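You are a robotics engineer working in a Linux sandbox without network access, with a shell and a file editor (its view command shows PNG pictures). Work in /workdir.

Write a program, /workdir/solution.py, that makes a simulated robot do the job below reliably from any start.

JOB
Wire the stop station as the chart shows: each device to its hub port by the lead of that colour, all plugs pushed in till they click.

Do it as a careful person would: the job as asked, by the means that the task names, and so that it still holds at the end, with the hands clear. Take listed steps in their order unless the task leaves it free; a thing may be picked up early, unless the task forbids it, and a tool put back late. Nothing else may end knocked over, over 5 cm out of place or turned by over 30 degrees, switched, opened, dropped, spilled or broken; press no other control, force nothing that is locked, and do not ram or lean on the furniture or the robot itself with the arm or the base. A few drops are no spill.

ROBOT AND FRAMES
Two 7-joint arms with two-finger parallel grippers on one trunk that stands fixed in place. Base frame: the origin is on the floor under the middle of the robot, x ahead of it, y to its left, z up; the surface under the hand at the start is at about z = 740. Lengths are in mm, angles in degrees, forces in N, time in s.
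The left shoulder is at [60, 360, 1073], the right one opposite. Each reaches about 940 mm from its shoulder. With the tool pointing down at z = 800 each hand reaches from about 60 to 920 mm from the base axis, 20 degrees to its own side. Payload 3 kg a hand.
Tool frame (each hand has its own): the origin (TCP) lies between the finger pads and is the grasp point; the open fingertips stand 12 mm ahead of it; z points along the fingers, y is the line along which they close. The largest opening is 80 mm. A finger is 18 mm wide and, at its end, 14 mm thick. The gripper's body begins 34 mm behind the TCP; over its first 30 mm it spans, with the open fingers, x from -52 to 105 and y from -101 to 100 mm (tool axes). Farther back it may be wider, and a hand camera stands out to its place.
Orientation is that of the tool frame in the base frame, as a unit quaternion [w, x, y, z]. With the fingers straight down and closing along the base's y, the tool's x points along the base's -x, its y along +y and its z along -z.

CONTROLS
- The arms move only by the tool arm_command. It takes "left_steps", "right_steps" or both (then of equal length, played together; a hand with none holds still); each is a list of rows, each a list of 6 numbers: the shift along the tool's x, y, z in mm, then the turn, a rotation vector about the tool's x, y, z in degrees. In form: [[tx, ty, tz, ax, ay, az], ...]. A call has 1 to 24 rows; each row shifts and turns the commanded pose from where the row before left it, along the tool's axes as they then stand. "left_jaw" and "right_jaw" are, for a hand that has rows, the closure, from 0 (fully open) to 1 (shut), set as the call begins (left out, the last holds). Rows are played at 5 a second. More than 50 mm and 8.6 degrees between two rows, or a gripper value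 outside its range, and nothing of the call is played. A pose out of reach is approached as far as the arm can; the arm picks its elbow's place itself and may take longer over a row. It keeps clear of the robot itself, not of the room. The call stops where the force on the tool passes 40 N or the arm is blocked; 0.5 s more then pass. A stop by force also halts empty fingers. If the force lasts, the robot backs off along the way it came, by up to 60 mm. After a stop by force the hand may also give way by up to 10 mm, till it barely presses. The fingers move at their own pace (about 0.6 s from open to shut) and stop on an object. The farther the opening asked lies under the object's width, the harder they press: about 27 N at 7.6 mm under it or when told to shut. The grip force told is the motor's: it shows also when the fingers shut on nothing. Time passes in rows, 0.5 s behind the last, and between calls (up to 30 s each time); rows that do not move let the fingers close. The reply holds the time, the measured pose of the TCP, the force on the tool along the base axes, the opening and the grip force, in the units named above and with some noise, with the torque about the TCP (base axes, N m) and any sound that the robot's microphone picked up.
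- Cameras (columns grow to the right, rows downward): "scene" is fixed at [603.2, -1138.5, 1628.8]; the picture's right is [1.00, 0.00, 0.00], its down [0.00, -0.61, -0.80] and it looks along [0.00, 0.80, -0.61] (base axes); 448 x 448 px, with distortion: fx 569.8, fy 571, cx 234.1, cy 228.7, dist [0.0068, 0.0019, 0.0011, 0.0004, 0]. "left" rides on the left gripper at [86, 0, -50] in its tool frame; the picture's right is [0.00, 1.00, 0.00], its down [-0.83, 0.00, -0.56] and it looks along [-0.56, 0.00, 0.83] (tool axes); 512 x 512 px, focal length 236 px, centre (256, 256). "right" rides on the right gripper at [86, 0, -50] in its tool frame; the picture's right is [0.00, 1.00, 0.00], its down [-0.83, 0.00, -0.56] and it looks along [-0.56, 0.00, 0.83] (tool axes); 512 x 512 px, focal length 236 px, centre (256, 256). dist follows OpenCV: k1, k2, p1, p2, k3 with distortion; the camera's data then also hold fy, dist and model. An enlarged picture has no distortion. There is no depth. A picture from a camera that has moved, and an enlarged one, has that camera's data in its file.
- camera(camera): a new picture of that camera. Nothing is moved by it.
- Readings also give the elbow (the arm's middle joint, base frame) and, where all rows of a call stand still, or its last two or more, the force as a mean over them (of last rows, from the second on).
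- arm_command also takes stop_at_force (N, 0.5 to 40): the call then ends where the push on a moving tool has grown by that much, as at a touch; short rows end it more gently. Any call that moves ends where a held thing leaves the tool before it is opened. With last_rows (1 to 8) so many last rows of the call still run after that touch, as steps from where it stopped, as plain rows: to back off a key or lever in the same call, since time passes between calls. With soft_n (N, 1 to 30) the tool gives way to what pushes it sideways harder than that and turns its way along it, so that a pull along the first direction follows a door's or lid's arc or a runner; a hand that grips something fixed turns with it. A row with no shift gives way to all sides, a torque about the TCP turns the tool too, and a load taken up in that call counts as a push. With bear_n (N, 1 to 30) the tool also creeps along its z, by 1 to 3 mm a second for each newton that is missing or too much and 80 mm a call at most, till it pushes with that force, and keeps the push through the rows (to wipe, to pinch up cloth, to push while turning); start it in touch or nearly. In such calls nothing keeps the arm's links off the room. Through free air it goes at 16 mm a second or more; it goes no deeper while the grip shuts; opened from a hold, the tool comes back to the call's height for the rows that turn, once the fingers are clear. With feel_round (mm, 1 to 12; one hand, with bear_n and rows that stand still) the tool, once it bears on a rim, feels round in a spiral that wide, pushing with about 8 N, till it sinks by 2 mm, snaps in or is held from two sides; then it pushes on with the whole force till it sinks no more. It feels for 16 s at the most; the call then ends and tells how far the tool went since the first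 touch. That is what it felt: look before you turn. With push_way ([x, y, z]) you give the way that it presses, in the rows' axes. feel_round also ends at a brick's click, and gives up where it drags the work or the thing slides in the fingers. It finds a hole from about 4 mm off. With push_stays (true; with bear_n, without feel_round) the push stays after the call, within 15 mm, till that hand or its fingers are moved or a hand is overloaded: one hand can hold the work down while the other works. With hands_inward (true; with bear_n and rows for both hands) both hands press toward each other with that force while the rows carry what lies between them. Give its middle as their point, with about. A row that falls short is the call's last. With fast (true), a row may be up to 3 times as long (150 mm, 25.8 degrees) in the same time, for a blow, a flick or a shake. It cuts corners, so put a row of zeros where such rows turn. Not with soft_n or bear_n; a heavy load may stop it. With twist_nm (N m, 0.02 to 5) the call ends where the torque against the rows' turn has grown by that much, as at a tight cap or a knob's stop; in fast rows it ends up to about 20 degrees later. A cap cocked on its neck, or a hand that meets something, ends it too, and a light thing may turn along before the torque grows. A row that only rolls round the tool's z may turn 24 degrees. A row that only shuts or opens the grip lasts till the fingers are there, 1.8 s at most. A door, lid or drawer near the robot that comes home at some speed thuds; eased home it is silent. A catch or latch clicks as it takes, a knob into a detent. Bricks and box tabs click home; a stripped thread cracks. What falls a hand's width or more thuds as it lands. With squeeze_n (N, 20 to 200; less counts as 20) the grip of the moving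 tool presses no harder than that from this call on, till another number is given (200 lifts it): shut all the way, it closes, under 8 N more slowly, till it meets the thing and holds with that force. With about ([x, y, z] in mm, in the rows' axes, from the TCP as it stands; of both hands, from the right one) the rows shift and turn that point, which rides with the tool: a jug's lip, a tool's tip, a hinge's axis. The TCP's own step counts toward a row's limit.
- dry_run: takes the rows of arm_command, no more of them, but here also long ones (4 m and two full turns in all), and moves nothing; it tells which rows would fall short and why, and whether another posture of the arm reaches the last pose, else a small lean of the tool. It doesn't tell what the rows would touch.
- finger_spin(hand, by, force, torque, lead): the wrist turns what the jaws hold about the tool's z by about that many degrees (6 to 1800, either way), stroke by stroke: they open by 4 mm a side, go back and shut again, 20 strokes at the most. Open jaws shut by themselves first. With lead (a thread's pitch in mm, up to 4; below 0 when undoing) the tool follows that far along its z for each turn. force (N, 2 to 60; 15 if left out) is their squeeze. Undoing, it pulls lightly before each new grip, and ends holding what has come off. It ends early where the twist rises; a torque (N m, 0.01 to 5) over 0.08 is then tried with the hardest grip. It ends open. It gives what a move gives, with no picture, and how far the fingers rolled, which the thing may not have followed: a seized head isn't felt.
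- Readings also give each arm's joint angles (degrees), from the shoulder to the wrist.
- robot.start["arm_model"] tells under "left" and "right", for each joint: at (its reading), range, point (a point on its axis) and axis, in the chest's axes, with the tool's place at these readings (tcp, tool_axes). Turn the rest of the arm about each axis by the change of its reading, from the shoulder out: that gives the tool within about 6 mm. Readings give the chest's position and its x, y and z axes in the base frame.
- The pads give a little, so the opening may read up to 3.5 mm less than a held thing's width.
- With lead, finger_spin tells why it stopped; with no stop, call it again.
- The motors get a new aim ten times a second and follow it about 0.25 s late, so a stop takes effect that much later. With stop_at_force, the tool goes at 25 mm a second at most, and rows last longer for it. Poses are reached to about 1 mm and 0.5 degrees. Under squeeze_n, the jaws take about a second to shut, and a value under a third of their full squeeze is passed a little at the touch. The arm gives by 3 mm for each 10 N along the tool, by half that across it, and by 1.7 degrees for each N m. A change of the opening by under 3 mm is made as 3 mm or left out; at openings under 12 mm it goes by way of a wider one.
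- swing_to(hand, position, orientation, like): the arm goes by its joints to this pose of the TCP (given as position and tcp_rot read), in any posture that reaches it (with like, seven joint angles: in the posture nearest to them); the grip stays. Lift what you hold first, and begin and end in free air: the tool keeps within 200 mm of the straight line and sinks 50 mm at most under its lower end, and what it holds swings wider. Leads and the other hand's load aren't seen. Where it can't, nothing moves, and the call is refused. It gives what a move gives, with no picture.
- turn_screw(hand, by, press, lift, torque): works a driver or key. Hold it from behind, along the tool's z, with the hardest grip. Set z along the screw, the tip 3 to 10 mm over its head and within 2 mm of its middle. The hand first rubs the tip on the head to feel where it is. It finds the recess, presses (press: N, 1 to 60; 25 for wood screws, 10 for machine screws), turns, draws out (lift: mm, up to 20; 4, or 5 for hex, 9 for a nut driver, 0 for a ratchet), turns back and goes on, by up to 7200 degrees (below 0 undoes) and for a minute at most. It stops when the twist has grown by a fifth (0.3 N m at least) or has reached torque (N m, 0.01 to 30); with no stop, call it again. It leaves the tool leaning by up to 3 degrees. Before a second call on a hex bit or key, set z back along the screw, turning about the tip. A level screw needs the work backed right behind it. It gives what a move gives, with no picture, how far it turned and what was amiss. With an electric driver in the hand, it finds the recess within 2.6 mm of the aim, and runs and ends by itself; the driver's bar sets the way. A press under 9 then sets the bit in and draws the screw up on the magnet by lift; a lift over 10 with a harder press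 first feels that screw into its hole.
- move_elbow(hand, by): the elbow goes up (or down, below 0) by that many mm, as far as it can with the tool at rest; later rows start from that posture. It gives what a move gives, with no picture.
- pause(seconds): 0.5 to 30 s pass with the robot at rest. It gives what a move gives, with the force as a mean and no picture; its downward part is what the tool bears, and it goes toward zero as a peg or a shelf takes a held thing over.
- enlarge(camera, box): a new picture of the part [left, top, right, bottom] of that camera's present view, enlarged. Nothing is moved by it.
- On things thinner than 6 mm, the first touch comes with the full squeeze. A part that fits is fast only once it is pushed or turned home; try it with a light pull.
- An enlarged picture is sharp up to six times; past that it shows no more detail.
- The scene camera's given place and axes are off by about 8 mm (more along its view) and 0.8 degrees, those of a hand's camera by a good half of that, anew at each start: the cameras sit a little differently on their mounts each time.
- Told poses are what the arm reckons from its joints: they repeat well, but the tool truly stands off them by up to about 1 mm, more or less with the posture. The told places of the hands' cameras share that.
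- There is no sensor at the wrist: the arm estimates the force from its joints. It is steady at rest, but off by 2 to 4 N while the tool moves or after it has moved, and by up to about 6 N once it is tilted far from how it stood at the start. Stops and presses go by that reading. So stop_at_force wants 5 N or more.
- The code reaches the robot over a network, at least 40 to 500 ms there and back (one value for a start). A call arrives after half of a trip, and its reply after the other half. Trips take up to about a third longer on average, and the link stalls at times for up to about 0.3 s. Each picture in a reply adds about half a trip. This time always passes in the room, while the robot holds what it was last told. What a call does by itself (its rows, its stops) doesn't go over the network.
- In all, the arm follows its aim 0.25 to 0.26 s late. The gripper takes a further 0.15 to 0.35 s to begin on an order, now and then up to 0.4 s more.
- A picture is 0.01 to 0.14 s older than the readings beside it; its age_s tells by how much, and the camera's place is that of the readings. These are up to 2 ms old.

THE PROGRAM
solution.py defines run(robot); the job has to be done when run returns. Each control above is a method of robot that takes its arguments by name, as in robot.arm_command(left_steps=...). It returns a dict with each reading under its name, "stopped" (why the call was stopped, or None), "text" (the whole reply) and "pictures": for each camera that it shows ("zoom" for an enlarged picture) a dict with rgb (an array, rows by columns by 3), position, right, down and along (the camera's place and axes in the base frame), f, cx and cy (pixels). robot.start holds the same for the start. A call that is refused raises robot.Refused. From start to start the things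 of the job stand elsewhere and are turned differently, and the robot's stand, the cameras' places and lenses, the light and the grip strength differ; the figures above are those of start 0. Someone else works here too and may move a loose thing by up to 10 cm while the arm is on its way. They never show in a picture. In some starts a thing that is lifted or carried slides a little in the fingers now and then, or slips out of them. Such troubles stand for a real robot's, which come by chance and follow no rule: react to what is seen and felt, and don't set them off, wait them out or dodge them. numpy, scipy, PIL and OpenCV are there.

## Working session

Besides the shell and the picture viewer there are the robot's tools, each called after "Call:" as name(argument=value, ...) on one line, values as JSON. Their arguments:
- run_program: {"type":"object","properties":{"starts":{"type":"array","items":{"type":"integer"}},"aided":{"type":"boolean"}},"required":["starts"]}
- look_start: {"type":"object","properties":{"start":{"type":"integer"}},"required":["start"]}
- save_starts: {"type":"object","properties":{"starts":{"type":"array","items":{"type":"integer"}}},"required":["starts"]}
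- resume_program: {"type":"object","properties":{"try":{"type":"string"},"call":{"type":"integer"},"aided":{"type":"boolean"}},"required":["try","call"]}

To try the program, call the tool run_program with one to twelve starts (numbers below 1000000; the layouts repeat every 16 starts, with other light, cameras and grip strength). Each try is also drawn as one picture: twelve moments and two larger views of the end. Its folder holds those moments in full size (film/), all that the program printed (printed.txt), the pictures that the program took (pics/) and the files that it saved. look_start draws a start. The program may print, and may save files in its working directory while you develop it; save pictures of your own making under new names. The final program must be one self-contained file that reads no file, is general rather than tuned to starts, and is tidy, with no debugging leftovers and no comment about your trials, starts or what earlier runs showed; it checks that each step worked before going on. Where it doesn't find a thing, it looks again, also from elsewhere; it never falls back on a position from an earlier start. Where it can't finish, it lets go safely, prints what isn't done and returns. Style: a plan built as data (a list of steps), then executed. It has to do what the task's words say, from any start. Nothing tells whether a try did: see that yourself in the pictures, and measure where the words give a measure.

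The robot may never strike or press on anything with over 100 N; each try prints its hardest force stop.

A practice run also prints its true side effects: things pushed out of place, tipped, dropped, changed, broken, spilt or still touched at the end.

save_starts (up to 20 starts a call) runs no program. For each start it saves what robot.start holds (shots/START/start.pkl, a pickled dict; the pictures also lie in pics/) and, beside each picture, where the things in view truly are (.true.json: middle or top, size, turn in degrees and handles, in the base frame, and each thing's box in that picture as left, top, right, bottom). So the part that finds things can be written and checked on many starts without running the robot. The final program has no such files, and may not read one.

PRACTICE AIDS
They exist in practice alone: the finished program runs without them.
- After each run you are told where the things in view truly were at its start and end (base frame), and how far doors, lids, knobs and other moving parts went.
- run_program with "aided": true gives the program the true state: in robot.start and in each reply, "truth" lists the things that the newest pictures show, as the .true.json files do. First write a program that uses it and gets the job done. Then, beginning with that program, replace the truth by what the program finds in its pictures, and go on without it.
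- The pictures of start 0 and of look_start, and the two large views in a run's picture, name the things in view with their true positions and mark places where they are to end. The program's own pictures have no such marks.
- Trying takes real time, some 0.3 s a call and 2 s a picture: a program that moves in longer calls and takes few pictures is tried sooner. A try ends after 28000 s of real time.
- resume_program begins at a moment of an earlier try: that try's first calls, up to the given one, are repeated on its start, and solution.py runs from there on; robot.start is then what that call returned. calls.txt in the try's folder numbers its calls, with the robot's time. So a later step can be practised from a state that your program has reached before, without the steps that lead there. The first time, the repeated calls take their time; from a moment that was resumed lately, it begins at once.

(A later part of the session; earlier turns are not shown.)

```bash
cd /workdir && cat src/p6_job.py
```

```text
# ---------------------------------------------------------------- the job

class Job:
    """The steps of the plan, and what they have found out so far."""

    def __init__(self, robot):
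        self.arms = Arms(robot)
        self.station = self.label_texts = None
        self.wires = []
        self.wire = self.way = None         # the lead in work, and what is being done with it
        self.setbacks = Counter()           # by a lead's colour and the kind of way that was tried
        self.failures = 0                   # since the last lead was plugged in

    def open_wires(self):
        return [wire for wire in self.wires if wire not in self.station.wired]

    def look_with_both(self, x, y, apart, z, yaw=0, pitch=0, roll=0):
        self.arms.rise(TABLE + 150)
        self.arms.move({hand: hand_pose([x, y + side * apart, z], side * yaw, pitch, side * roll)
                        for hand, side in SIDE.items()}, dict.fromkeys(HANDS, WIDE_OPEN))
        return [self.arms.look(hand) for hand in HANDS]

    def overview(self, face, middle):
        back, aside, height = OVERVIEWS[self.failures % len(OVERVIEWS)]
        views = self.look_with_both(face - back, middle + aside, 220, TABLE + height)
        self.arms.put_elbows_out()
        return views

    def survey(self):
        """Finds the sockets, the table's edge and the cameras' true mounts."""
        views = self.overview(780, -20)
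        self.arms.put_elbows_out()
        labels = find_rail(views)
        face, middle = labels[:, 0].mean(), labels[[0, -1], 1].mean()
        for back, apart, height, *angles in SURVEY_POSES:
            views += self.look_with_both(face - back, middle, apart, TABLE + height, *angles)
        self.arms.mounts, labels = calibrate(views, labels)
        self.label_texts = [label_writing(views, *label) for label in zip(labels, LABEL_SIZES, 2 - IS_PORT)]
        edge = find_edge(self.overview(face, middle), face)
        self.station = Station(labels - np.outer(LABEL_RISE, [0, 0, 1]), edge)
        NOTE(self.station.face, self.station.sockets[4], edge)

    def read_chart(self):
        """Reads the chart from enlarged pictures, till two readings agree."""
        face, readings = self.station.face, []
        for back, apart in ((140, 150), (190, 165), (110, 230)):
            for view in self.look_with_both(face - back, self.station.middle / 2, apart, TABLE + 340, 0, 48):
                try:
                    close = self.arms.look(view.hand, chart_box(view, find_bars(view, face)))
                    wires = read_rows(close, find_bars(close, face), self.label_texts)
                except Trouble as trouble:
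                    NOTE(trouble)
                    continue
                if wires in readings:
                    self.wires = wires
                    NOTE(wires)
                    return
                readings.append(wires)
        raise Trouble("the chart cannot be read")

    def planners(self, maps, colours):
        """A planner for each of these leads, from the map that shows it best."""
        leads = {colour: max((m.lead(colour) for m in maps), key=Lead.clearness) for colour in colours}
        covered = {colour: np.concatenate([m.covered(colour) for m in maps]) for colour in COLOURS}
        covered.update({colour: np.concatenate([covered[colour], lead.points()]) for colour, lead in leads.items()})
        return {colour: Planner(self.arms, self.station, lead, covered[colour],
                                np.concatenate([covered[c] for c in COLOURS if c != colour]))
                for colour, lead in leads.items()}

    def scan(self):
        station = self.station
        maps = [TableMap(view, station, [station.edge - 90, view.place[1] - 480],
                         [station.face + 60, view.place[1] + 480], 1.5)
                for view in self.overview(station.face, station.middle)]
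        return self.planners(maps, [wire.colour for wire in self.open_wires()])

    def close_look(self, hand, place):
        return TableMap(self.arms.look(hand), self.station, place - 140, place + 140, 1.0)

    def lay_out(self):
        """Chooses the handiest lead and draws it to where both hands can take its plugs."""
        for _ in range(6):
            planners = self.scan()
            options = []
            for wire in self.open_wires():
                planner = planners[wire.colour]
                under = [self.station.depth_under(other.lead.points(), self.station.wired + [wire]) > 0
                         for other in planners.values() if other is not planner and other.lead.plugs]
                covers = sum(2 * part.mean() + 30 * max(0, part.mean() - 0.75) for part in under)
                extra = 5 * min(planner.lead.buried, 4) + covers - 6 * (wire is self.wire)
                options += [(way.cost + extra + 5 * self.setbacks[wire.colour, type(way)], wire, way)
                            for way in planner.ways() if way]
            NOTE(options, planners)
            if not options:
                break
            _, self.wire, self.way = min(options, key=lambda option: option[0])
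            if isinstance(self.way, Taking):
                return
            self.draw(self.way, planners[self.wire.colour])
        raise Trouble("no lead lies where it can be taken")

    def waiting_pose(self, hand, other_ys):
        y = max([SIDE[hand] * y + 420 for y in other_ys] + [240])
        return hand_pose([self.station.face - 260, SIDE[hand] * y, TABLE + 260])

    def draw(self, drag, planner):
        """Pinches the cord and draws it along the table."""
        arms, hand, grip = self.arms, drag.hand, drag.path[0]
        waiting = self.waiting_pose(OTHER[hand], [pose.place[1] for pose in drag.path])
        arms.move({hand: grip.moved(0, 0, 85), OTHER[hand]: waiting}, {hand: CORD_OPENING})
        seen = self.close_look(hand, grip.place[:2]).covered(self.wire.colour)
        near = seen[np.linalg.norm(seen - grip.place[:2], axis=1) < 10]
        if len(near) < 25 or np.percentile(planner.own.query(seen)[0], 85) > 9:
            raise Trouble(f"the {self.wire.colour} lead has moved")
        shift = at_height(near.mean(0) - grip.place[:2], 0)
        arms.lower(hand, grip.moved(*shift))
        arms.set_opening(hand, SHUT)
        if not 1 < arms.width(hand) < 7:
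            raise Trouble(f"the {self.wire.colour} cord was missed")
        arms.move({hand: [pose.moved(*shift) for pose in drag.path[1:]]}, pace=12.0)
        arms.let_go(hand)

    def find_plug(self, hand, plug):
        """Looks at a plug from close by; gives it as it lies now, and the poses to take it."""
        arms, colour = self.arms, self.wire.colour
        hover = plug_pose(plug.place - 15 * heading(plug.yaw), TABLE + 85, np.clip(plug.yaw, -60, 60))
        if self.wire.way_back:
            self.make_room(OTHER[hand], hover)
        arms.move({hand: hover}, {hand: PLUG_OPENING})
        planner = self.planners([self.close_look(hand, plug.place)], [colour])[colour]
        held = arms.pose(OTHER[hand]).place[:2]
        seen = sorted((p for p in planner.lead.plugs if np.linalg.norm(p.place - held) > 70),
                      key=lambda p: np.linalg.norm(p.place - plug.place))
        NOTE(plug, *seen)
        if not seen:
            raise Trouble(f"the {colour} plug is not seen")
        return seen[0], list(planner.grips(hand, *seen, margin=-3.0))

    def make_room(self, hand, other_pose):
        """Moves the hand that holds a plug out of the way of a pose; tells whether it had to."""
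        pose = start = self.arms.pose(hand)
        while gap_between(pose, other_pose) < 6:
            pose = pose.moved(*(12 * SIDE[hand] * start.axes[:2, 1]), 2)
        if pose is not start:
            self.arms.move({hand: pose}, pace=15.0)
        return pose is not start

    def pick(self, hand, grip):
        self.arms.lower(hand, grip)
        self.arms.set_opening(hand, SHUT)
        if not self.arms.holds_plug(hand):
            raise Trouble(f"the {self.wire.colour} plug was missed")
        self.wire.way_back[hand] = [grip]

    def take_first_plug(self):
        """Takes one plug and holds it aside."""
        arms, hand = self.arms, self.way.first
        plug = self.way.plugs[hand]
        arms.move({hand: plug_pose(plug.place, TABLE + 130, plug.yaw),
                   OTHER[hand]: self.waiting_pose(OTHER[hand], [plug.place[1]])}, {hand: PLUG_OPENING})
        seen, grips = self.find_plug(hand, plug)
        if np.linalg.norm(seen.place - plug.place) > 15 or not grips:
            raise Trouble(f"the {self.wire.colour} lead has moved")
        self.pick(hand, grips[0])
        arms.move({hand: [grips[0].moved(0, 0, 12), self.way.aside]}, pace=14.0)
        self.wire.way_back[hand] = [self.way.aside, grips[0].moved(0, 0, 20), grips[0]]
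        self.check_held()

    def take_second_plug(self):
        """Takes the other plug, wherever the cord has left it."""
        first = self.way.first
        hand, plug = OTHER[first], self.way.plugs[OTHER[first]]
        for _ in range(5):
            seen, grips = self.find_plug(hand, plug)
            self.check_held()
            moved, plug = np.linalg.norm(seen.place - plug.place), seen
            if not grips:
                break
            clear = [grip for grip in grips if gap_between(grip, self.arms.pose(first)) >= 6]
            if not clear:
                self.make_room(first, grips[0])
            elif moved < 12:
                self.pick(hand, clear[0])
                return
        raise Trouble(f"the second {self.wire.colour} plug does not lie free")

    def check_held(self):
        if not all(self.arms.holds_plug(hand) for hand in self.wire.way_back if hand not in self.wire.seats):
            raise Trouble(f"a {self.wire.colour} plug has slipped out")

    def door_pose(self, hand, back=0.0, up=0.0, hold=USUAL_HOLD):
        """The hand with its plug's nose just before its socket."""
        x, y, z = self.station.sockets[self.wire.socket(hand)]
        return plug_pose([x - PLUG_HALF - 6 - back, y], z + up, hold=hold)

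    def standby_pose(self, hand):
        """Where a hand keeps its plug while the other one works at its socket."""
        span = np.ptp(self.station.sockets[[self.wire.device, self.wire.port], 1])
        return self.door_pose(hand, 25, 45).moved(0, SIDE[hand] * max(0, HANDS_APART + 15 - span), 0)

    def carry_to_rail(self):
        arms, hand = self.arms, self.wire.hand_at(self.wire.device)
        goals = {hand: self.door_pose(hand, 15, 45), OTHER[hand]: self.standby_pose(OTHER[hand])}
        arms.move({h: [arms.pose(h).moved(*(20 * SIDE[h] * arms.pose(h).axes[:2, 1]), 65), goals[h]] for h in HANDS},
                  pace=25.0)
        self.check_held()

    def plug_in(self, socket):
        """Sets the plug straight before its socket, feels it in and pushes till it clicks."""
        arms, hand, hold = self.arms, self.wire.hand_at(socket), USUAL_HOLD
        for push, spiral in PUSHES:
            arms.move({hand: self.door_pose(hand, 15, 8, hold)}, pace=20.0)
            self.check_held()
            hold = find_hold(arms.look(hand, PLUG_BOX), arms.pose(hand))
            door = self.door_pose(hand, hold=hold)
            if (door.place + door.axes @ BROW)[2] < self.station.sockets[socket, 2] + HOUSING_RISE[socket] - 1:
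                raise Trouble(f"the {self.wire.colour} plug has slid too far in the fingers")
            arms.move({hand: [door.moved(-8, 0, 0), door]}, pace=8.0)
            self.check_held()
            reply = arms.command({hand: np.zeros((4, 6))}, bear_n=push, feel_round=spiral,
                                 push_way=door.axes[0].tolist())
            NOTE(arms.pose(hand).place - door.place)
            if "snap" in reply.get("heard", ""):
                self.wire.seats[hand] = arms.pose(hand)
                arms.let_go(hand)
                return
            arms.move({hand: arms.pose(hand).moved(-25, 0, 0)}, pace=8.0)
        raise Trouble(f"the {self.wire.colour} plug does not click in")

    def plug_into_device(self):
        self.plug_in(self.wire.device)
        hand = self.wire.hand_at(self.wire.device)
        self.arms.move({hand: self.waiting_pose(hand, [self.station.sockets[self.wire.port, 1]])})

    def plug_into_hub(self):
        self.arms.move({self.wire.hand_at(self.wire.port): self.door_pose(self.wire.hand_at(self.wire.port), 15, 40)})
        self.plug_in(self.wire.port)
        self.station.wired.append(self.wire)
        self.wire, self.way, self.failures = None, None, 0

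    def inspect(self):
        """Looks that all plugs which were pushed in still stand in their sockets."""
        station = self.station
        views = self.look_with_both(station.face - 120, station.middle, 150, TABLE + 200, 0, 10)
        for wire in station.wired:
            out = [hand for hand in HANDS
                   if not any(shows_plug(view, station.sockets[wire.socket(hand)], wire.colour) for view in views)]
            if out:
                station.wired.remove(wire)
                self.wire, wire.seats = wire, {hand: wire.seats[hand] for hand in HANDS if hand not in out}
                raise Trouble(f"a {wire.colour} plug has come out")

    def pull_out(self):
        """Takes a plug of the lead in work that is in its socket, and pulls it out."""
        arms = self.arms
        while self.wire and self.wire.seats:
            hand, seat = self.wire.seats.popitem()
            other = OTHER[hand]
            if not arms.holds_plug(other):
                arms.let_go(other)
            arms.move({other: [arms.pose(other).moved(-20, 0, 20), self.standby_pose(other).moved(0, 0, 30)]}, pace=25.0)
            arms.move({hand: seat.moved(*(-70 * seat.axes[:, 2]))}, {hand: PLUG_OPENING - 3})
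            arms.lower(hand, seat.moved(-3, 0, 0))
            arms.set_opening(hand, SHUT)
            arms.move({hand: seat.moved(-35, 0, 0)}, pace=4.0)

    def lay_back(self):
        """Lays the plugs that are still held back where they were taken."""
        arms, way_back = self.arms, self.wire.way_back if self.wire else {}
        holding = [hand for hand in way_back if arms.holds_plug(hand)]
        for hand in HANDS:
            if holding and hand not in holding:
                arms.let_go(hand)
                ys = [pose.place[1] for pose in way_back[OTHER[hand]] + [arms.pose(OTHER[hand])]]
                arms.move({hand: [arms.pose(hand).moved(0, 0, 40), self.waiting_pose(hand, ys)]})
        if len(way_back) == 2 and holding:
            arms.move({h: [arms.pose(h).moved(-15, 10 * SIDE[h], 45), way_back[h][0].moved(0, 15 * SIDE[h], 65),
                           way_back[h][0].moved(0, 0, 20)] for h in holding}, pace=20.0)
        for hand in reversed(holding):
            arms.move({hand: way_back[hand][:-1] + [way_back[hand][-1].moved(0, 0, 25)]}, pace=14.0)
            arms.put_down(hand, way_back[hand][-1])
            if hand != holding[0]:
                arms.move({hand: self.waiting_pose(hand, [pose.place[1] for pose in way_back[OTHER[hand]]])})

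    def free_hands(self):
        """Sets down whatever the hands still hold, and lifts them clear."""
        arms, wire, way = self.arms, self.wire, self.way
        self.way = None
        if wire:
            wire.way_back, wire.seats = {}, {}
            self.setbacks[wire.colour, type(way)] += 1
        for hand in HANDS:
            pose = arms.pose(hand)
            with suppress(Trouble):
                if arms.holds_plug(hand) and self.station:
                    pose = pose.moved(min(0, self.station.face - 150 - pose.place[0]), 0, 0)
                    arms.move({hand: pose}, pace=15.0)
                    arms.put_down(hand, pose.at_height(TABLE + 20))
            with suppress(Trouble):
                if arms.holds_plug(hand) or arms.pose(hand).place[2] < TABLE + 80:
                    arms.let_go(hand)
        arms.rise(TABLE + 200)

    def all_wired(self):
        return not self.open_wires()


# ---------------------------------------------------------------- the plan

@dataclass
class Stage:
    """Steps that are gone through till a goal is reached, or till they have failed so often in a row."""
    goal: str
    steps: list
    reached: callable
    patience: int


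PLAN = [
    Stage("finding the sockets", [Job.survey], lambda job: job.station, 3),
    Stage("reading the chart", [Job.read_chart], lambda job: job.wires, 2),
    Stage("plugging in the leads", [Job.lay_out, Job.take_first_plug, Job.take_second_plug, Job.carry_to_rail,
                                    Job.plug_into_device, Job.plug_into_hub, Job.inspect], Job.all_wired, 10),
]
RECOVERY = [Job.pull_out, Job.lay_back, Job.free_hands]
MOST_ROUNDS = 40


def run(robot):
    job = Job(robot)
    for stage in PLAN:
        job.failures = 0
        for _ in range(MOST_ROUNDS):
            if stage.reached(job) or job.failures >= stage.patience:
                break
            try:
                for step in stage.steps:
                    NOTE(step.__name__)
                    step(job)
            except Trouble as trouble:
                NOTE("TROUBLE", step.__name__, trouble, job.arms.look("left") and job.arms.look("right") and "")
                job.failures += 1
                for step in RECOVERY:
                    try:
                        NOTE(step.__name__)
                        step(job)
                    except Trouble as trouble:
                        NOTE("TROUBLE recover", step.__name__, trouble)
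        if not stage.reached(job):
            print(f"Not done: {stage.goal}.", *(f"The {wire.colour} lead is not in." for wire in job.open_wires()))
            return
    print("All leads are plugged in as the chart shows.")
```

```bash
cd /workdir && cat src/p1_rail.py src/p2_chart.py
```

```text
# ---------------------------------------------------------------- the rail

def find_rail(views):
    """Middles of the ten labels, roughly: the best match of their pattern."""
    step = 2.0
    ys = np.arange(900, -900, -step)
    zs = np.arange(18, -19, -step)
    offsets = np.arange(280, -360, -step)
    pattern = np.zeros((len(zs), len(offsets)), np.float32)
    for offset, (width, height) in zip(SOCKET_OFFSETS, LABEL_SIZES):
        pattern[np.ix_(np.abs(zs) < height / 2, np.abs(offsets - offset) < width / 2)] = 1
    pattern = cv2.GaussianBlur(pattern, (0, 0), 1.5)
    pattern -= pattern.mean()
    best = (0.0, None)
    for x in np.arange(600, 950, 4.0):
        grid = upright_grid(x, ys, zs + TABLE + SOCKET_HEIGHT + LABEL_RISE.mean())
        match = 0
        for view in views:
            strip, shown = view.sample(grid)
            white = strip.min(-1)
            if shown.mean() > 0.1:
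                white = np.where(shown, white - white[shown].mean(), 0).astype(np.float32)
                match = match + cv2.matchTemplate(white, pattern, cv2.TM_CCOEFF_NORMED)[0]
        if np.max(match) > best[0]:
            best = (np.max(match), (x, ys[np.argmax(match)] - offsets[0]))
    if best[0] < 0.3 * len(views):
        raise Trouble("the rail is not seen")
    x, y = best[1]
    return np.stack([np.full(len(LABEL_RISE), x), y + SOCKET_OFFSETS, TABLE + SOCKET_HEIGHT + LABEL_RISE], -1)


def label_pixel(view, middle, size, slack):
    """The pixel at the middle of a white label, if all of it is seen."""
    step = 0.25
    ys = middle[1] - np.arange(-size[0] / 2 - slack - 3, size[0] / 2 + slack + 3, step)
    zs = middle[2] - np.arange(-size[1] / 2 - slack - 3, size[1] / 2 + slack + 3, step)
    patch, shown = view.sample(upright_grid(middle[0], ys, zs))
    if shown.mean() < 0.8:
        return None
    white = patch.min(-1)
    core = np.ix_(np.abs(zs - middle[2]) < size[1] / 2, np.abs(ys - middle[1]) < size[0] / 2)
    paper, ground = np.percentile(white[core], 88), np.percentile(white, 35)
    _, parts = cv2.connectedComponents((white > 0.58 * paper + 0.42 * ground).astype(np.uint8))
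    counts = np.bincount(parts[core].ravel(), minlength=2)[1:]
    if not counts.any():
        return None
    hull = cv2.convexHull(np.argwhere(parts == 1 + counts.argmax())[:, ::-1].astype(np.int32))
    left, top, width, height = cv2.boundingRect(hull)
    moments = cv2.moments(hull)
    whole = (np.abs(np.array([width, height]) * step - size) < 1.5 + 0.04 * size).all()
    if not whole or moments["m00"] < 0.95 * (width - 1) * (height - 1):
        return None
    if not shown[max(top - 4, 0):top + height + 4, max(left - 4, 0):left + width + 4].all():
        return None
    return view.project([middle[0], ys[0] - step * moments["m10"] / moments["m00"],
                         zs[0] - step * moments["m01"] / moments["m00"]])


def calibrate(views, labels):
    """Fits the labels' places and both cameras' mounts to all views at once."""
    def unpack(values):
        x, slope, z = values[12:15]
        ys = values[15:]
        places = np.stack([x + slope * (ys - ys.mean()) / 300, ys, z + LABEL_RISE], -1)
        return dict(zip(HANDS, values[:12].reshape(2, 6))), places

    def errors(values, sightings):
        mounts, places = unpack(values)
        out = [values[:12] / np.tile([5, 5, 5, 0.8, 0.8, 0.8], 2), values[13:14] / 2,
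               (np.diff(values[15:]) - np.diff(SOCKET_OFFSETS)) / 2]
        for view, indices, pixels in sightings:
            view.correct(mounts[view.hand])
            reach = np.linalg.norm(places[indices] - view.place, axis=1)[:, None]
            blur = view.focal * (0.0012 + 0.15 / reach)
            out.append(((view.project(places[indices]) - pixels) / blur).ravel())
        return np.concatenate(out)

    values = np.concatenate([np.zeros(12), [labels[0, 0], 0, labels[0, 2] - LABEL_RISE[0]], labels[:, 1]])
    for slack in (10, 4):
        sightings = []
        for view in views:
            found = {i: label_pixel(view, labels[i], LABEL_SIZES[i], slack) for i in range(len(labels))}
            indices = [i for i in found if found[i] is not None]
            if indices:
                sightings.append((view, indices, np.array([found[i] for i in indices])))
        for hand in HANDS:
            if sum(len(s[1]) >= 2 for s in sightings if s[0].hand == hand) < 3:
                raise Trouble("too few labels are seen")
        values = optimize.least_squares(errors, values, args=(sightings,), loss="cauchy").x
        mounts, labels = unpack(values)
        for view in views:
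            view.correct(mounts[view.hand])
    return mounts, labels


def find_edge(views, face):
    """The x of the table's front edge, or of the nearest part of the table that is seen."""
    xs = np.arange(face - 480, face - 200, 2.0)
    edges = []
    for view in views:
        grid = np.stack(np.meshgrid(xs, view.place[1] + np.arange(-250, 251, 5.0), indexing="ij"), -1)
        rgb, shown = view.sample(at_height(grid, TABLE))
        seen = shown.all(1)
        profile = np.log(np.median(rgb[seen], axis=1) + 5)
        change = np.linalg.norm(ndimage.gaussian_filter1d(profile, 1.5, axis=0, order=1), axis=1)
        edges.append(xs[seen][change.argmax() if change.max() > 0.012 else 0])
    return max(edges)


# ---------------------------------------------------------------- the chart

@dataclass
class Wire:
    """A row of the chart, with the numbers of its sockets along the rail."""
    colour: str
    device: int
    port: int
    way_back: dict = field(default_factory=dict, compare=False)     # by hand: poses that lay its plug down again
    seats: dict = field(default_factory=dict, compare=False)        # by hand: the pose in which its plug clicked

    def socket(self, hand):
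        return (min if hand == "left" else max)(self.device, self.port)

    def hand_at(self, socket):
        return "left" if socket == self.socket("left") else "right"


def hue_of(colour):
    red, green, blue = np.moveaxis(np.asarray(colour), -1, 0)
    return np.degrees(np.arctan2(np.sqrt(3) * (green - blue), 2 * red - green - blue))


def find_bars(view, face):
    """The left and right ends of the chart's coloured bars, on an upright plane behind the rail."""
    grid = upright_grid(face + 220, np.arange(520, -520, -0.7), TABLE + np.arange(330, 0, -0.7))
    rgb, shown = view.sample(grid)
    rgb = cv2.GaussianBlur(rgb, (0, 0), 1.0)
    vivid = shown & (np.ptp(rgb, axis=-1) > 0.45 * rgb.max(-1)) & (rgb.max(-1) > 50)
    candidates = []
    for tint in TINTS.values():
        parts, _ = ndimage.label(vivid & (np.abs(wrap(hue_of(rgb) - hue_of(tint))) < 25))
        candidates.append([])
        for number in np.flatnonzero(np.bincount(parts.ravel())[1:] > 400) + 1:
            points = grid[parts == number]
            middle = points.mean(0)
            _, spread, (way, *_) = np.linalg.svd(points - middle, full_matrices=False)
            if spread[0] > 7 * spread[1] and abs(way[1]) > 0.8:
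                ends = middle + np.outer(np.percentile((points - middle) @ way, [0.5, 99.5]), way)
                candidates[-1].append(ends[np.argsort(-ends[:, 1])])
    bars = min(product(*candidates), key=lambda bars: np.ptp(bars, axis=0).sum(), default=None)
    if bars is None or np.ptp(bars, axis=0)[:, 1].max() > 70:
        raise Trouble("the chart is not seen")
    return dict(zip(TINTS, bars))


def chart_box(view, bars):
    """The part of a picture that shows the chart's rows."""
    left, right = view.project(np.mean(list(bars.values()), axis=0))
    half = min(1.4 * np.linalg.norm(right - left), len(view.rgb) / 2)
    middle = np.clip(0.72 * left + 0.28 * right, half, len(view.rgb) - half)
    return [int(edge) for edge in (*(middle - half), *(middle + half))]


def label_writing(views, middle, size, lines):
    """What a label on the rail says, set in one line, from the nearest view that shows all of it."""
    across, down = (np.arange(half, -half, -0.25) for half in size / 2 - 0.8)
    grid = upright_grid(middle[0], middle[1] + across, middle[2] + down)
    whole = [view for view in views if view.clear_of_fingers(grid).all() and view.sample(grid)[1].all()]
    if not whole:
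        raise Trouble("a label is not seen")
    paper = min(whole, key=lambda view: np.linalg.norm(view.place - middle)).sample(grid)[0].mean(-1)
    dark, light = np.percentile(paper, [4, 80])
    ink = np.clip((light - paper) / max(light - dark, 1), 0, 1)
    third = len(ink) // 3
    words = []
    for line in np.split(ink, [third + ink[third:-third].sum(1).argmin()] if lines == 2 else []):
        rows, columns = np.nonzero(line[1:-1, 4:-4] > 0.5)
        if len(rows) < 100:
            raise Trouble("a label cannot be read")
        word = line[rows.min() + 1:rows.max() + 2, columns.min() + 4:columns.max() + 5]
        words += [cv2.resize(word, (32 * word.shape[1] // len(word), 32)), np.zeros((32, 13))]
    return np.hstack(words[:-1]).astype(np.float32)


def same_writing(cells, texts, among, widths, heights):
    """For each cell with light writing, the number of the label that says the same."""
    def likeness(cell, text):
        cell = cv2.GaussianBlur(cell, (0, 0), 1.2)
        patterns = (np.pad(cv2.resize(text, None, fx=width * cell.shape[1] / text.shape[1],
                                      fy=height * len(cell) / len(text), interpolation=cv2.INTER_AREA), 2)
                    for width, height in product(np.linspace(*widths, 13), np.linspace(*heights, 5)))
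        return max(cv2.matchTemplate(cell, pattern, cv2.TM_CCOEFF_NORMED).max() for pattern in patterns)

    numbers = np.flatnonzero(among)
    scores = np.array([[likeness(cell, texts[number]) for number in numbers] for cell in cells])
    rows, columns = optimize.linear_sum_assignment(-scores)
    NOTE((100 * scores[rows, columns]).round(), (100 * np.sort(scores)[:, -2]).round())
    if (scores[rows, columns] < np.maximum(scores.max(1) - 0.03, 0.5)).any():
        raise Trouble("the chart cannot be read")
    return numbers[columns].tolist()


def read_rows(view, bars, texts):
    """The wires that the chart asks for; the row without a coloured bar is the white one."""
    coloured = sorted(bars, key=lambda colour: -bars[colour][:, 2].mean())
    pixels = view.project(np.concatenate([bars[colour] for colour in coloured]))
    grey = view.rgb.mean(-1)

    def cells(mapping, box):
        spots = np.stack(np.meshgrid(np.arange(*box[:2], 0.003), np.arange(*box[2:], 0.012)), -1)
        return [cv2.remap(grey, cv2.perspectiveTransform(spots + [0, row], mapping).astype(np.float32), None,
                          cv2.INTER_LINEAR) for row in range(len(COLOURS))]

    layouts = []
    for white in range(len(COLOURS)):
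        ends = np.array([[end, row] for row in range(len(COLOURS)) if row != white for end in (0, 1)], float)
        mapping, _ = cv2.findHomography(ends, pixels)
        misfit = np.abs(cv2.perspectiveTransform(ends[None], mapping) - pixels).max()
        layouts.append((max(map(np.median, cells(mapping, DIGIT_BOX))) + 10 * misfit, white, mapping))
    _, white, mapping = min(layouts)
    NOTE([(round(float(a)), b) for a, b, c in layouts])
    devices = same_writing([-cell for cell in cells(mapping, NAME_BOX)], texts, ~IS_PORT, (0.76, 0.94), (0.35, 0.6))
    ports = same_writing(cells(mapping, DIGIT_BOX), texts, IS_PORT, (0.35, 0.6), (0.6, 0.76))
    return [Wire(*row) for row in zip(coloured[:white] + ["white"] + coloured[white:], devices, ports)]
```

```bash
cd /workdir && cat src/p3_leads.py src/dev.py
```

```text
# ---------------------------------------------------------------- leads on the table

@dataclass
class Plug:
    """A plug on the table: its middle, and the way its nose points."""
    place: np.ndarray
    yaw: float
    score: float = 1.0
    cord: np.ndarray = None     # points CORD_STEP apart, from the plug's tail on

    def points(self):
        return self.place + np.outer(np.arange(-25, 31, CORD_STEP), heading(self.yaw))


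@dataclass
class Lead:
    """What is seen of a loose lead."""
    plugs: list
    buried: int                 # how many points of its cord lie under another lead

    def points(self):
        return np.concatenate([np.zeros((0, 2))] + [part for p in self.plugs for part in (p.points(), p.cord)])

    def clearness(self):
        return sum(2 + plug.score + len(plug.cord) / 100 for plug in self.plugs)

    def frame(self):
        """The point between the plugs, and the way that the lead points."""
        middle = np.mean([p.place for p in self.plugs], axis=0)
        far = np.mean([p.cord[:32][-1] for p in self.plugs], axis=0)
        return middle, bearing(middle - far)

    def by_hand(self):
        """The plug for each hand, so that the cord opens without a loop."""
        middle, yaw = self.frame()

        def leftness(plug):
            ways = np.unwrap(bearing(np.diff(plug.cord[::3], axis=0)), period=360)
            bend = ways[-1] - ways[0] if len(ways) > 9 else 0
            return (plug.place - middle) @ heading(yaw + 90) + (bend if abs(bend) > 100 else 0)

        return dict(zip(HANDS, sorted(self.plugs, key=leftness, reverse=True)))


def colour_shares(ratio):
    """How much of each pixel each lead colour fills, from its ratio to the table."""
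    chroma = ratio - ratio.mean(-1, keepdims=True)
    hue = hue_of(ratio)
    shares = {}
    for colour, tint in TINTS.items():
        pure = np.array(tint) - np.mean(tint)
        alike = np.clip((24 - np.abs(wrap(hue - hue_of(tint)))) / 8, 0, 1)
        shares[colour] = np.clip(chroma @ pure / (pure @ pure), 0, 1) * alike
    grey = np.clip((0.36 - np.ptp(ratio, axis=-1) / ratio.max(-1)) / 0.1, 0, 1)
    bright = np.clip((ratio.min(-1) - 1.08) / 0.6, 0, 1)
    warm = np.clip((ratio[..., 0] / ratio[..., 2] - 1.05) / 0.08, 0, 1) * np.clip((ratio.min(-1) - 0.7) / 0.4, 0, 1)
    shares["white"] = np.minimum(bright + 0.5 * warm, 1) * grey
    return shares


def plug_pattern(cells, camera):
    """Where a plug shows its colour and where its black nose in the table's map.

    The cells and the camera are given from the plug's middle: along, across, up.
    """
    rays = at_height(cells, CORD_RADIUS - PLUG_RADIUS) - camera
    colour = np.zeros(cells.shape[:-1], np.float32)
    black = np.zeros_like(colour)
    for height in np.linspace(-PLUG_RADIUS, PLUG_RADIUS, 21):
        probe = camera + rays * (height - camera[2]) / rays[..., 2:]
        along = probe[..., 0]
        solid = np.hypot(probe[..., 1], height) < np.interp(along, *PLUG_PROFILE)
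        colour[solid] = (along < BODY_FRONT)[solid]
        black[solid] = (along > NUT_FRONT)[solid]
    return [cv2.GaussianBlur(layer, (0, 0), 0.8).ravel() for layer in (colour, black)]


def shows_plug(view, socket, colour):
    """Whether a plug of this colour is seen standing in a socket."""
    def sample(xs, ys, z):
        return view.sample(at_height(np.stack(np.meshgrid(socket[0] + xs, socket[1] + ys), -1), z))

    plug, shown = sample(np.arange(-34, -11.0), np.arange(-3, 4.0), socket[2] + 3)
    table, seen = sample(np.arange(-260, -60.0, 4), np.arange(-200, 200.0, 4), TABLE)
    return shown.all() and colour_shares((plug + 2) / (np.median(table[seen], axis=0) + 2))[colour].mean() > 0.3


class TableMap:
    """The table from above in one view: the share of each lead colour in each cell."""

    def __init__(self, view, station, low, high, step):
        self.low, self.step, self.camera = np.array(low, float), step, view.place
        self.grid = np.stack(np.meshgrid(*(np.arange(a, b, step) for a, b in zip(low, high)),
                                         indexing="ij"), -1)
        cells = at_height(self.grid, TABLE + CORD_RADIUS)
        rgb, shown = view.sample(cells)
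        shown &= ~station.hides(view.place, cells) & view.clear_of_fingers(cells)
        if not shown.any():
            raise Trouble("the table is not in view")
        usual = np.median(rgb[shown], axis=0)
        bare = shown & (np.ptp(rgb / usual, axis=-1) < 0.35)
        small = cv2.resize(np.where(bare[..., None], rgb, usual), None, fx=step / 3, fy=step / 3,
                           interpolation=cv2.INTER_AREA)
        ground = cv2.resize(cv2.medianBlur(small.astype(np.uint8), 27), rgb.shape[1::-1])
        ratio = np.where(shown[..., None], (rgb + 2) / (ground + 2.0), 1).astype(np.float32)
        ratio = cv2.GaussianBlur(ratio, (0, 0), 0.6 / step)
        self.on_table = self.grid[..., 0] > station.edge
        self.shares = colour_shares(ratio)
        self.black = np.clip((0.7 - ratio.max(-1)) / 0.4, 0, 1)

    def read(self, layer, points):
        index = np.moveaxis((points - self.low) / self.step, -1, 0)
        return ndimage.map_coordinates(layer, index, order=1)

    def covered(self, colour):
        """Points that lead-sized stretches of this colour cover."""
        parts, _ = ndimage.label((self.shares[colour] > 0.3) & self.on_table, np.ones((3, 3)))
        areas = np.bincount(parts.ravel()) * self.step ** 2
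        return self.grid[(parts > 0) & (areas[parts] > 70)]

    def fit_plug(self, colour, place):
        """The best match of a plug near a place."""
        cells = np.stack(np.meshgrid(np.arange(-36, 45, 1.5), np.arange(-18, 18.1, 1.5), indexing="ij"), -1)
        along, across = cells.reshape(-1, 2).T

        def score(poses, wanted):
            poses = np.atleast_2d(poses)
            ahead = heading(poses[:, 2]).T[:, None]
            points = poses[:, None, :2] + along[:, None] * ahead + across[:, None] * ahead[..., ::-1] * [-1, 1]
            return (0.8 * correlation(self.read(self.shares[colour], points), wanted[0])
                    + 0.2 * correlation(self.read(self.black, points), wanted[1]))

        poses = np.array([[*(place + shift * heading(yaw) + aside * heading(yaw + 90)), yaw]
                          for yaw in range(0, 360, 12) for shift in (-3, 3, 9, 15) for aside in (-3, 0, 3)])
        pose = poses[score(poses, plug_pattern(cells, np.array([0, 0, 1000.0]))).argmax()]
        camera = at_height(turned(self.camera[:2] - pose[:2], -pose[2]), self.camera[2] - TABLE - PLUG_RADIUS)
        wanted = plug_pattern(cells, camera)
        best = optimize.minimize(lambda p: -score(p, wanted)[0], pose, method="Nelder-Mead", options=dict(
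            initial_simplex=pose + np.vstack([np.zeros(3), np.diag([3, 3, 6])]), xatol=0.1, fatol=1e-3))
        return Plug(best.x[:2], wrap(best.x[2]), -best.fun)

    def plugs(self, colour):
        """The plugs of one colour, the clearest first, each with its cord."""
        size = 2 * round(4.5 / self.step) + 1
        thick = cv2.erode((self.shares[colour] * self.on_table).astype(np.float32),
                          cv2.getStructuringElement(cv2.MORPH_ELLIPSE, (size, size)))
        thick = cv2.GaussianBlur(thick, (0, 0), 2.5 / self.step)
        found = []
        for _ in range(6):
            if thick.max() < 0.3:
                break
            place = self.grid[np.unravel_index(thick.argmax(), thick.shape)]
            plug = self.fit_plug(colour, place)
            offset = self.grid - plug.place
            thick[(np.abs(offset @ heading(plug.yaw) + 5) < 22) & (np.abs(offset @ heading(plug.yaw + 90)) < 10)] = 0
            thick[np.linalg.norm(self.grid - place, axis=-1) < 8] = 0
            if plug.score > PLUG_MATCH and all(np.linalg.norm(plug.place - p.place) > 11 for p in found):
                plug.cord = self.follow_cord(colour, plug)
                found.append(plug)
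        return sorted(found, key=lambda plug: -plug.score)[:2]

    def follow_cord(self, colour, plug):
        """The smoothest track along the cord from a plug to past its middle, or as far as it is seen."""
        turns = np.arange(-21, 22, 3.5)
        tracks, ways = np.array([[plug.place - PLUG_HALF * heading(plug.yaw)]]), np.array([plug.yaw + 180])
        scores, gaps = np.zeros(1), np.zeros(1)
        best_score, best = 0.0, tracks[0]
        while len(tracks) and tracks.shape[1] * CORD_STEP < 0.58 * CORD_LENGTH:
            parents, turn = np.repeat(np.arange(len(ways)), len(turns)), np.tile(turns, len(ways))
            ways = ways[parents] + turn
            points = tracks[parents, -1] + CORD_STEP * heading(ways).T
            share = self.read(self.shares[colour], points)
            scores = scores[parents] + np.minimum(share / 0.45, 1) + 0.05 * share - 0.5 * (turn / 16) ** 2
            gaps = np.where(share > 0.2, 0, gaps[parents] + 1)
            order = np.flatnonzero(gaps < 6)
            order = order[np.argsort(-scores[order])]
            states = np.round(np.column_stack([points / 1.5, ways / 3.5])[order])
            keep = order[np.sort(np.unique(states, axis=0, return_index=True)[1])[:150]]
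            tracks = np.concatenate([tracks[parents[keep]], points[keep, None]], axis=1)
            ways, scores, gaps = ways[keep], scores[keep], gaps[keep]
            if len(keep) and scores[0] > best_score + 0.3:
                best_score, best = scores[0], tracks[0]
        return best

    def lead(self, colour):
        plugs = self.plugs(colour)
        cords = np.concatenate([plug.cord for plug in plugs] + [np.zeros((0, 2))])
        fine = np.concatenate([cords, (cords[1:] + cords[:-1]) / 2])
        others = np.max([self.read(self.shares[c], fine) for c in COLOURS if c != colour], axis=0)
        return Lead(plugs, int((others > self.read(self.shares[colour], fine) + 0.2).sum()))


# ---- development wrapper (not part of the final program)
import pickle as _pk, time as _time, traceback as _tb
_LOG = []
_OUT = open("trace.txt", "w")
np.set_printoptions(precision=1, suppress=True, linewidth=200)


def _say(*a):
    print(*a, file=_OUT, flush=True)


def _fmt(x):
    if isinstance(x, Plug):
        return "plug(%.0f,%.0f,%.0f deg,%.2f)" % (*x.place, x.yaw, x.score)
    if isinstance(x, Taking):
        return "take %s %.1f L%s R%s aside%s" % (x.first, x.cost, _fmt(x.plugs["left"]), _fmt(x.plugs["right"]), x.aside.place.round())
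    if isinstance(x, Drag):
        return "drag %s %.1f %s -> %s" % (x.hand, x.cost, x.path[0].place[:2].round(), [x.path[len(x.path) // 2].place[:2].round().tolist(), x.path[-1].place[:2].round().tolist()])
    if isinstance(x, list) and x and isinstance(x[0], tuple) and isinstance(x[0][1], Wire):
        return "\n" + "\n".join("      %.1f %s %s" % (o[0], o[1].colour, _fmt(o[2])) for o in sorted(x, key=lambda o: o[0])[:4])
    if isinstance(x, dict) and x and isinstance(next(iter(x.values())), Planner):
        return "\n" + "\n".join("      %s %s buried %d" % (c, [_fmt(p) + str(len(p.cord)) for p in pl.lead.plugs], pl.lead.buried) for c, pl in x.items())
    return str(x)


def NOTE(*a):
    _say("  #", *[_fmt(x) for x in a])
    if a and isinstance(a[0], str) and a[0]:
        _Spy.step = a[0]


class _Spy:
    step = ""

    def __init__(s, r):
        s._r, s.start, s.Refused, s.n, s.state = r, r.start, r.Refused, 0, r.start
        s.truth = None

    def __getattr__(s, name):
        def call(**k):
            s.n += 1
            rep = getattr(s._r, name)(**k)
            if name in ("camera", "enlarge"):
                _LOG.append(dict(tag="%d %s" % (s.n, s.step), n=s.n, hand=k["camera"], pic=next(iter(rep["pictures"].values())), truth=rep.get("truth"),
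                                 state={a: b for a, b in s.state.items() if a not in ("pictures", "arm_model")}, box=k.get("box")))
                _say(s.n, name, k["camera"])
            elif "left_position" in rep:
                s.state = rep
                for h in HANDS:
                    if h + "_steps" in k or k.get("hand") == h:
                        held = ""
                        if rep.get("truth") and 5 < rep[h + "_width"] < 20:
                            w, x, y, z = rep[h + "_tcp_rot"]; R = (Rotation.from_quat([x, y, z, w]).as_matrix() * [-1, 1, -1]) @ Rotation.from_euler("y", PITCH, degrees=True).as_matrix()
                            for t in rep["truth"]:
                                d = np.array(t["centre"]) - rep[h + "_position"]
                                if "plug" in t["name"] and np.linalg.norm(d) < 25:
                                    held += " held %s tilt %s" % (d @ R, t.get("tilt"))
                        _say(s.n, "t", rep["t"], h[0], rep[h + "_position"], "F", rep[h + "_wrist_force"], "w", rep[h + "_width"], held, (rep["stopped"] or "")[:150], rep.get("heard", ""))
                if "out of reach" in rep["text"] or "would" in rep["text"]:
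                    _say("SHORT", [l for l in rep["text"].split("\n") if "reach" in l or "would" in l], rep["left_joint angles"], rep["right_joint angles"])
            return rep
        return call


_run = run


def run(robot):
    spy = _Spy(robot)
    try:
        _run(spy)
    except Exception:
        _say(_tb.format_exc())
        raise
    finally:
        _pk.dump(_LOG, open("log.pkl", "wb"))
```

```bash
cd /workdir && cat sm.py tv.py sh.py lg.py t7.py kin.py; ls; ls runs | tail -40
```

```text
import sys,glob,re
for d in sorted(glob.glob('runs/%s_start*'%sys.argv[1]),key=lambda d:int(d.split('start')[1])):
    if len(sys.argv)>2 and d.split('start')[1] not in sys.argv[2:]: continue
    L=open(d+'/trace.txt').read().split('\n'); out=[]; n='0'; F=0
    for i,l in enumerate(L):
        m=re.match(r'(\d+) ',l)
        if m: n=m.group(1)
        if l.startswith('  # ') and l.strip()=='#' and i+1<len(L):
            w=L[i+1].split()
            if len(w)>3 and w[2] in('take','drag'): out.append('%s:%s-%s%s(%s)'%(n,w[1],w[2][0].upper(),w[3][0],w[0]))
            elif i+1<len(L) and not L[i+1].strip(): out.append(n+':NOOPT')
        if 'TROUBLE' in l: out.append('\n    !%s %s\n   '%(n,l[12:130]))
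        if l.startswith('SHORT'): out.append('[short %s]'%n)
        if 'limit at 40' in l: out.append('[40N %s]'%n)
        if 'left the tool' in l: out.append('[left %s]'%n)
        for h in ('snap','pop','thud'):
            if m and h in l[-25:]: out.append({'snap':'*'}.get(h,'[%s %s]'%(h,n)))
        if 'Traceback' in l: out.append('CRASH '+L[-3]+L[-2])
    print(d.split('_')[1],'(%d)'%(int(d.split('start')[1])%16),open(d+'/printed.txt').read().strip()[-200:].replace('\n',' | '),'\n   ',' '.join(out))
# top views of the scans with the chosen drags: tv.py 021.32[:from-to] ...
exec(open('lg.py').read())
import re
ims=[]; S=0.62; cols=2
for a in sys.argv[1:]:
    if a.startswith('c='): cols=int(a[2:]); S={2:0.62,3:0.5,1:1.0}[cols]; continue
    run,_,rng=a.partition(':'); lo,hi=map(int,rng.split('-')) if rng else (0,999)
    L,st=load(run); T=open('runs/%s_start%s/trace.txt'%tuple(run.split('.'))).read()
    ov=[l for l in L if any(k in l['tag'] for k in ('lay_out','trial','laid')) and l['hand']!='scene' and l['pic']['position'][2]>1000 and l['pic']['along'][2]<-0.8 and abs(l['pic']['along'][1])<0.05]
    for l,r in zip(ov,ov[1:]):
        if l['hand']!='left' or r['n']!=l['n']+1: continue
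        if not lo<=r['n']<=hi: continue
        xs=np.arange(st.face+30,st.edge-110,-1/S); ys=np.arange(600,-500,-1/S)
        g=at_height(np.stack(np.meshgrid(xs,ys,indexing='ij'),-1),TABLE+3)
        A,_=l['view'].sample(g); B,_=r['view'].sample(g)
        im=np.where((g[...,1]>(l['view'].place[1]+r['view'].place[1])/2)[...,None],A,B); im=np.clip(im*120/np.median(im),0,255).astype(np.uint8).copy()
        P=lambda x,y:(int((600-y)*S),int((xs[0]-x)*S))
        m=re.search(r'\n%d camera right\n(?:\d+ t [^\n]*\n)*  # \n +([^\n]*)'%r['n'],T); txt=m.group(1) if m else ''
        if 'drag' in txt:
            v=[float(x) for x in re.findall(r'-?\d+\.?\d*',txt.split('[',1)[1])]; p=[P(*v[i:i+2]) for i in (0,2,4)]
            cv2.polylines(im,[np.array(p)],False,(255,0,255),1); cv2.circle(im,p[0],4,(255,0,255),1)
        for y in range(-400,601,200): cv2.putText(im,str(y),(P(0,y)[0]-8,im.shape[0]-3),0,0.35,(0,255,255),1)
        cv2.putText(im,'%s %d %s'%(run,r['n'],' '.join(txt.split()[:4])),(3,12),0,0.45,(255,255,0),1)
        ims.append(im)
h=max(i.shape[0] for i in ims); ims=[np.pad(i,((0,h-i.shape[0]+3),(0,3),(0,0))) for i in ims]
while len(ims)%cols: ims.append(ims[0]*0)
cv2.imwrite('v/s.png',np.vstack([np.hstack(ims[i:i+cols]) for i in range(0,len(ims),cols)])[...,::-1])
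import pickle,sys,numpy as np
from show import sheet
ims=[];labs=[]
cols=4
for a in sys.argv[1:]:
    if a.startswith('c='): cols=int(a[2:]); continue
    run,ns=a.split(':')
    L=pickle.load(open('runs/%s_start%s/log.pkl'%tuple(run.split('.')),'rb'))
    for n in ns.split(','):
        sel=[l for l in L if str(l['n'])==n] if n.isdigit() else ([L[int(n)]] if n[0]=='-' else [l for l in L if n in l['tag']])
        for l in sel:
            ims.append(l['pic']['rgb'][::-1,::-1] if l['hand']!='scene' else l['pic']['rgb']); labs.append(run+' '+l['tag']+' '+l['hand'])
sheet(ims,'v/s.png',cols,labs)
import pickle,os,sys
os.chdir('/workdir'); exec(open('core.py').read())
np.set_printoptions(precision=1,suppress=True,linewidth=200)
def load(run):
    d='runs/%s_start%s'%tuple(run.split('.'))
    L=pickle.load(open(d+'/log.pkl','rb'))
    if not os.path.exists(d+'/cal.pkl'):
        V=[View(l['pic'],l['hand'],np.zeros(6)) for l in L if 'survey' in l['tag']][-12:]
        pickle.dump(calibrate(V[:10],find_rail(V[:2])),open(d+'/cal.pkl','wb'))
    mounts,lab=pickle.load(open(d+'/cal.pkl','rb'))
    st=Station(lab-np.outer(LABEL_RISE,[0,0,1]),lab[:,0].mean()-342)
    for l in L:
        if l['hand']!='scene': l['view']=View(l['pic'],l['hand'],mounts[l['hand']])
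    return L,st
def at(L,n): return [l for l in L if l['n']==n][0]
def pose_of(l,h=None):
    h=h or l['hand']; s=l['state']; w,x,y,z=s[h+'_tcp_rot']; return Pose(np.array(s[h+'_position']),Rotation.from_quat([x,y,z,w]).as_matrix())
def top(a): return np.ascontiguousarray(a[::-1,::-1])
import pickle,time,sys,os
os.chdir('/workdir'); exec(open('core.py').read()); os.chdir('v'); exec(open('../src/dev.py').read()); os.chdir('..')
_OUT=sys.stdout
from util import truth,load
D=pickle.load(open('cal.pkl','rb'))
class R: pass
for s in map(int,sys.argv[1:]):
    L={l['tag']:l for l in pickle.load(open(f'runs/011_start{s}/log.pkl','rb'))}
    V={t:View(l['pic'],l['hand'],D[s][0][l['hand']]) for t,l in L.items()}
    r=R(); r.start=load(s); job=Job(r); lab=D[s][1]
    job.station=Station(lab-np.outer(LABEL_RISE,[0,0,1]),lab[:,0].mean()-345)
    job.wires=[Wire("yellow", 0, 3), Wire("green", 1, 5), Wire("red", 7, 2), Wire("blue", 8, 4), Wire("white", 9, 6)]
    job.overview=lambda *a:[V['ol'],V['or']]
    def stop(*d): raise Trouble()
    job.draw=stop
    t=time.time()
    def NOTE(o,p): print(s,[(round(float(c),1),w.colour,type(y).__name__[0]) for c,w,y in sorted(o,key=lambda a:a[0])],end=' ')
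    try: job.lay_out()
    except Trouble: pass
    print('time %.1f'%(time.time()-t))
import numpy as np,pickle
from scipy.spatial.transform import Rotation as R
from scipy import optimize
S=pickle.load(open('shots/0/start.pkl','rb'))
def fk(hand,q,model=None,chest=None):
    m=(model or S['arm_model'])[hand]; c=np.array(chest or S['chest position'])
    Rm=np.eye(3); t=np.zeros(3); pts=[];axs=[]
    for i in range(7):
        p=Rm@np.array(m['point'][i])+t; a=Rm@np.array(m['axis'][i]); a/=np.linalg.norm(a)
        pts.append(p+c);axs.append(a)
        r=R.from_rotvec(a*np.radians(q[i]-m['at'][i])).as_matrix()
        Rm=r@Rm; t=r@(t-p)+p
    return Rm@np.array(m['tcp'])+t+c, Rm@np.array(m['tool_axes']).T, np.array(pts), np.array(axs)
def swivel(hand,q):
    _,_,p,_=fk(hand,q); s,e,w=p[1],p[3],p[4]
    u=(w-s)/np.linalg.norm(w-s); up=np.array([0,0,1.])-u[2]*u; up/=np.linalg.norm(up); left=np.cross(up,u)
    return np.degrees(np.arctan2((e-s)@left*(1 if hand=='left' else -1),(e-s)@up))
def ik(hand,pose,sw,q0):
    def f(q):
        p,A,_,_=fk(hand,q)
        return np.r_[p-pose.place,3*R.from_matrix(A.T@pose.axes).as_rotvec(degrees=True),swivel(hand,q)-sw]
    r=optimize.least_squares(f,q0); return r.x,np.abs(r.fun).max()
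def segd(a,b,c,d):
    t=np.linspace(0,1,15)[:,None]; P=a+(b-a)*t; Q=c+(d-c)*t
    return np.linalg.norm(P[:,None]-Q,axis=-1).min()
def parts(hand,q):
    p,A,pts,ax=fk(hand,q); z=A[:,2]; f=p-207*z
    return dict(up=(pts[1],pts[3]),fore=(pts[3],pts[4]),j6=(pts[4]-50*ax[5],pts[4]+50*ax[5]),link=(pts[4],f),fl=(f-50*z,p-110*z))
def near(ql,qr):
    a,b=parts('left',ql),parts('right',qr)
    return sorted((round(segd(*a[i],*b[j])),i,j) for i in a for j in b)[:3]
def jac(hand,q):
    p,A,pts,ax=fk(hand,q)
    return p,A,np.vstack([np.cross(ax,p-pts).T/1000,ax.T*0.3])
def track(hand,q,pose,n=40):
    from scipy.spatial.transform import Slerp
    q=np.array(q,float); p0,A0,_=jac(hand,q); sl=Slerp([0,1],R.from_matrix([A0,pose.axes])); qs=[]
    for s in np.linspace(0,1,n+1)[1:]:
        for _ in range(2):
            p,A,J=jac(hand,q)
            e=np.r_[(p0+(pose.place-p0)*s-p)/1000,0.3*(sl(s)*R.from_matrix(A).inv()).as_rotvec()]
            q+=np.degrees(J.T@np.linalg.solve(J@J.T+1e-5*np.eye(6),e))
        qs.append(q.copy())
    return np.array(qs)
__pycache__
a1.py
build.sh
cal.pkl
core.py
e10.py
e11.py
e2.py
e3.py
e4.py
e5.py
e6.py
e7.py
e8.py
e9.py
e_common.py
ed.py
exp.sh
kin.py
lg.py
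lib0.py
lib1.py
pics
runs
sh.py
shots
show.py
sm.py
solution.py
src
start0
t1.py
t10.py
t11.py
t12.py
t13.py
t14.py
t15.py
t16.py
t17.py
t18.py
t19.py
t2.py
t3.py
t4.py
t5.py
t6.py
t7.py
t8.py
t9.py
top.py
tv.py
util.py
v
011_start5
011_start6
011_start7
011_start8
011_start9
012_start0
013_start0
013_start14
013_start2
013_start4
014_start0
015_start1
015_start13
015_start4
015_start6
016_start1
016_start11
016_start6
017_start2
018_start0
018_start1
018_start11
018_start2
018_start4
018_start6
019_start1
019_start3
019_start6
020_start0
021_start32
021_start33
021_start34
021_start35
021_start36
021_start37
021_start38
021_start39
022_start1
023_start1
024_start1
```

```bash
cd /workdir && python3 tv.py c=3 021.32:0-32 021.33:0-32 021.34:0-32 021.36:0-32 021.37:0-32 021.38:0-32 021.39:0-32 && python3 -c "
import cv2; print(cv2.imread('v/s.png').shape)"; cat e11.py
```

```text
(488, 1659, 3)

def run(robot):
    job = Job(robot); arms = job.arms
    NOTE("survey"); job.survey()
    for hand, idx in (("left", (0, 3)), ("right", (7, 9))):
        arms.move({OTHER[hand]: job.waiting_pose(OTHER[hand], [0])})
        for i in idx:
            x, y, z = job.station.sockets[i]
            for lean in (12, 20, 28):
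                arms.move({hand: hand_pose([x - 25, y, 850], 180, -lean)}, {hand: 15})
                try:
                    arms.move({hand: hand_pose([x - 25, y, 770], 180, -lean)}, pace=4.0, stop_at_force=7)
                except Trouble as t:
                    pass
                print(i, lean, arms.pose(hand).place[2], arms.state[hand + "_joint angles"][4:])
                if lean == 20 and i in (0, 7):
                    arms.robot.camera(camera="scene"); arms.look(hand)
                arms.move({hand: arms.pose(hand).at_height(855)})
        for lean in (20, 28):
            y = job.station.sockets[idx[0], 1]
            arms.move({hand: [hand_pose([x - 160, y, 850], 180, -lean), hand_pose([x - 160, y, 775], 180, -lean)]})
            try:
                arms.move({hand: hand_pose([x - 30, y, 775], 180, -lean)}, pace=4.0, stop_at_force=7)
            except Trouble as t:
                pass
            print("fwd", lean, arms.pose(hand).place[0] - x)
            arms.move({hand: [arms.pose(hand).moved(-30, 0, 0), arms.pose(hand).moved(-30, 0, 90)]})
        arms.move({hand: job.waiting_pose(hand, [0])})
```

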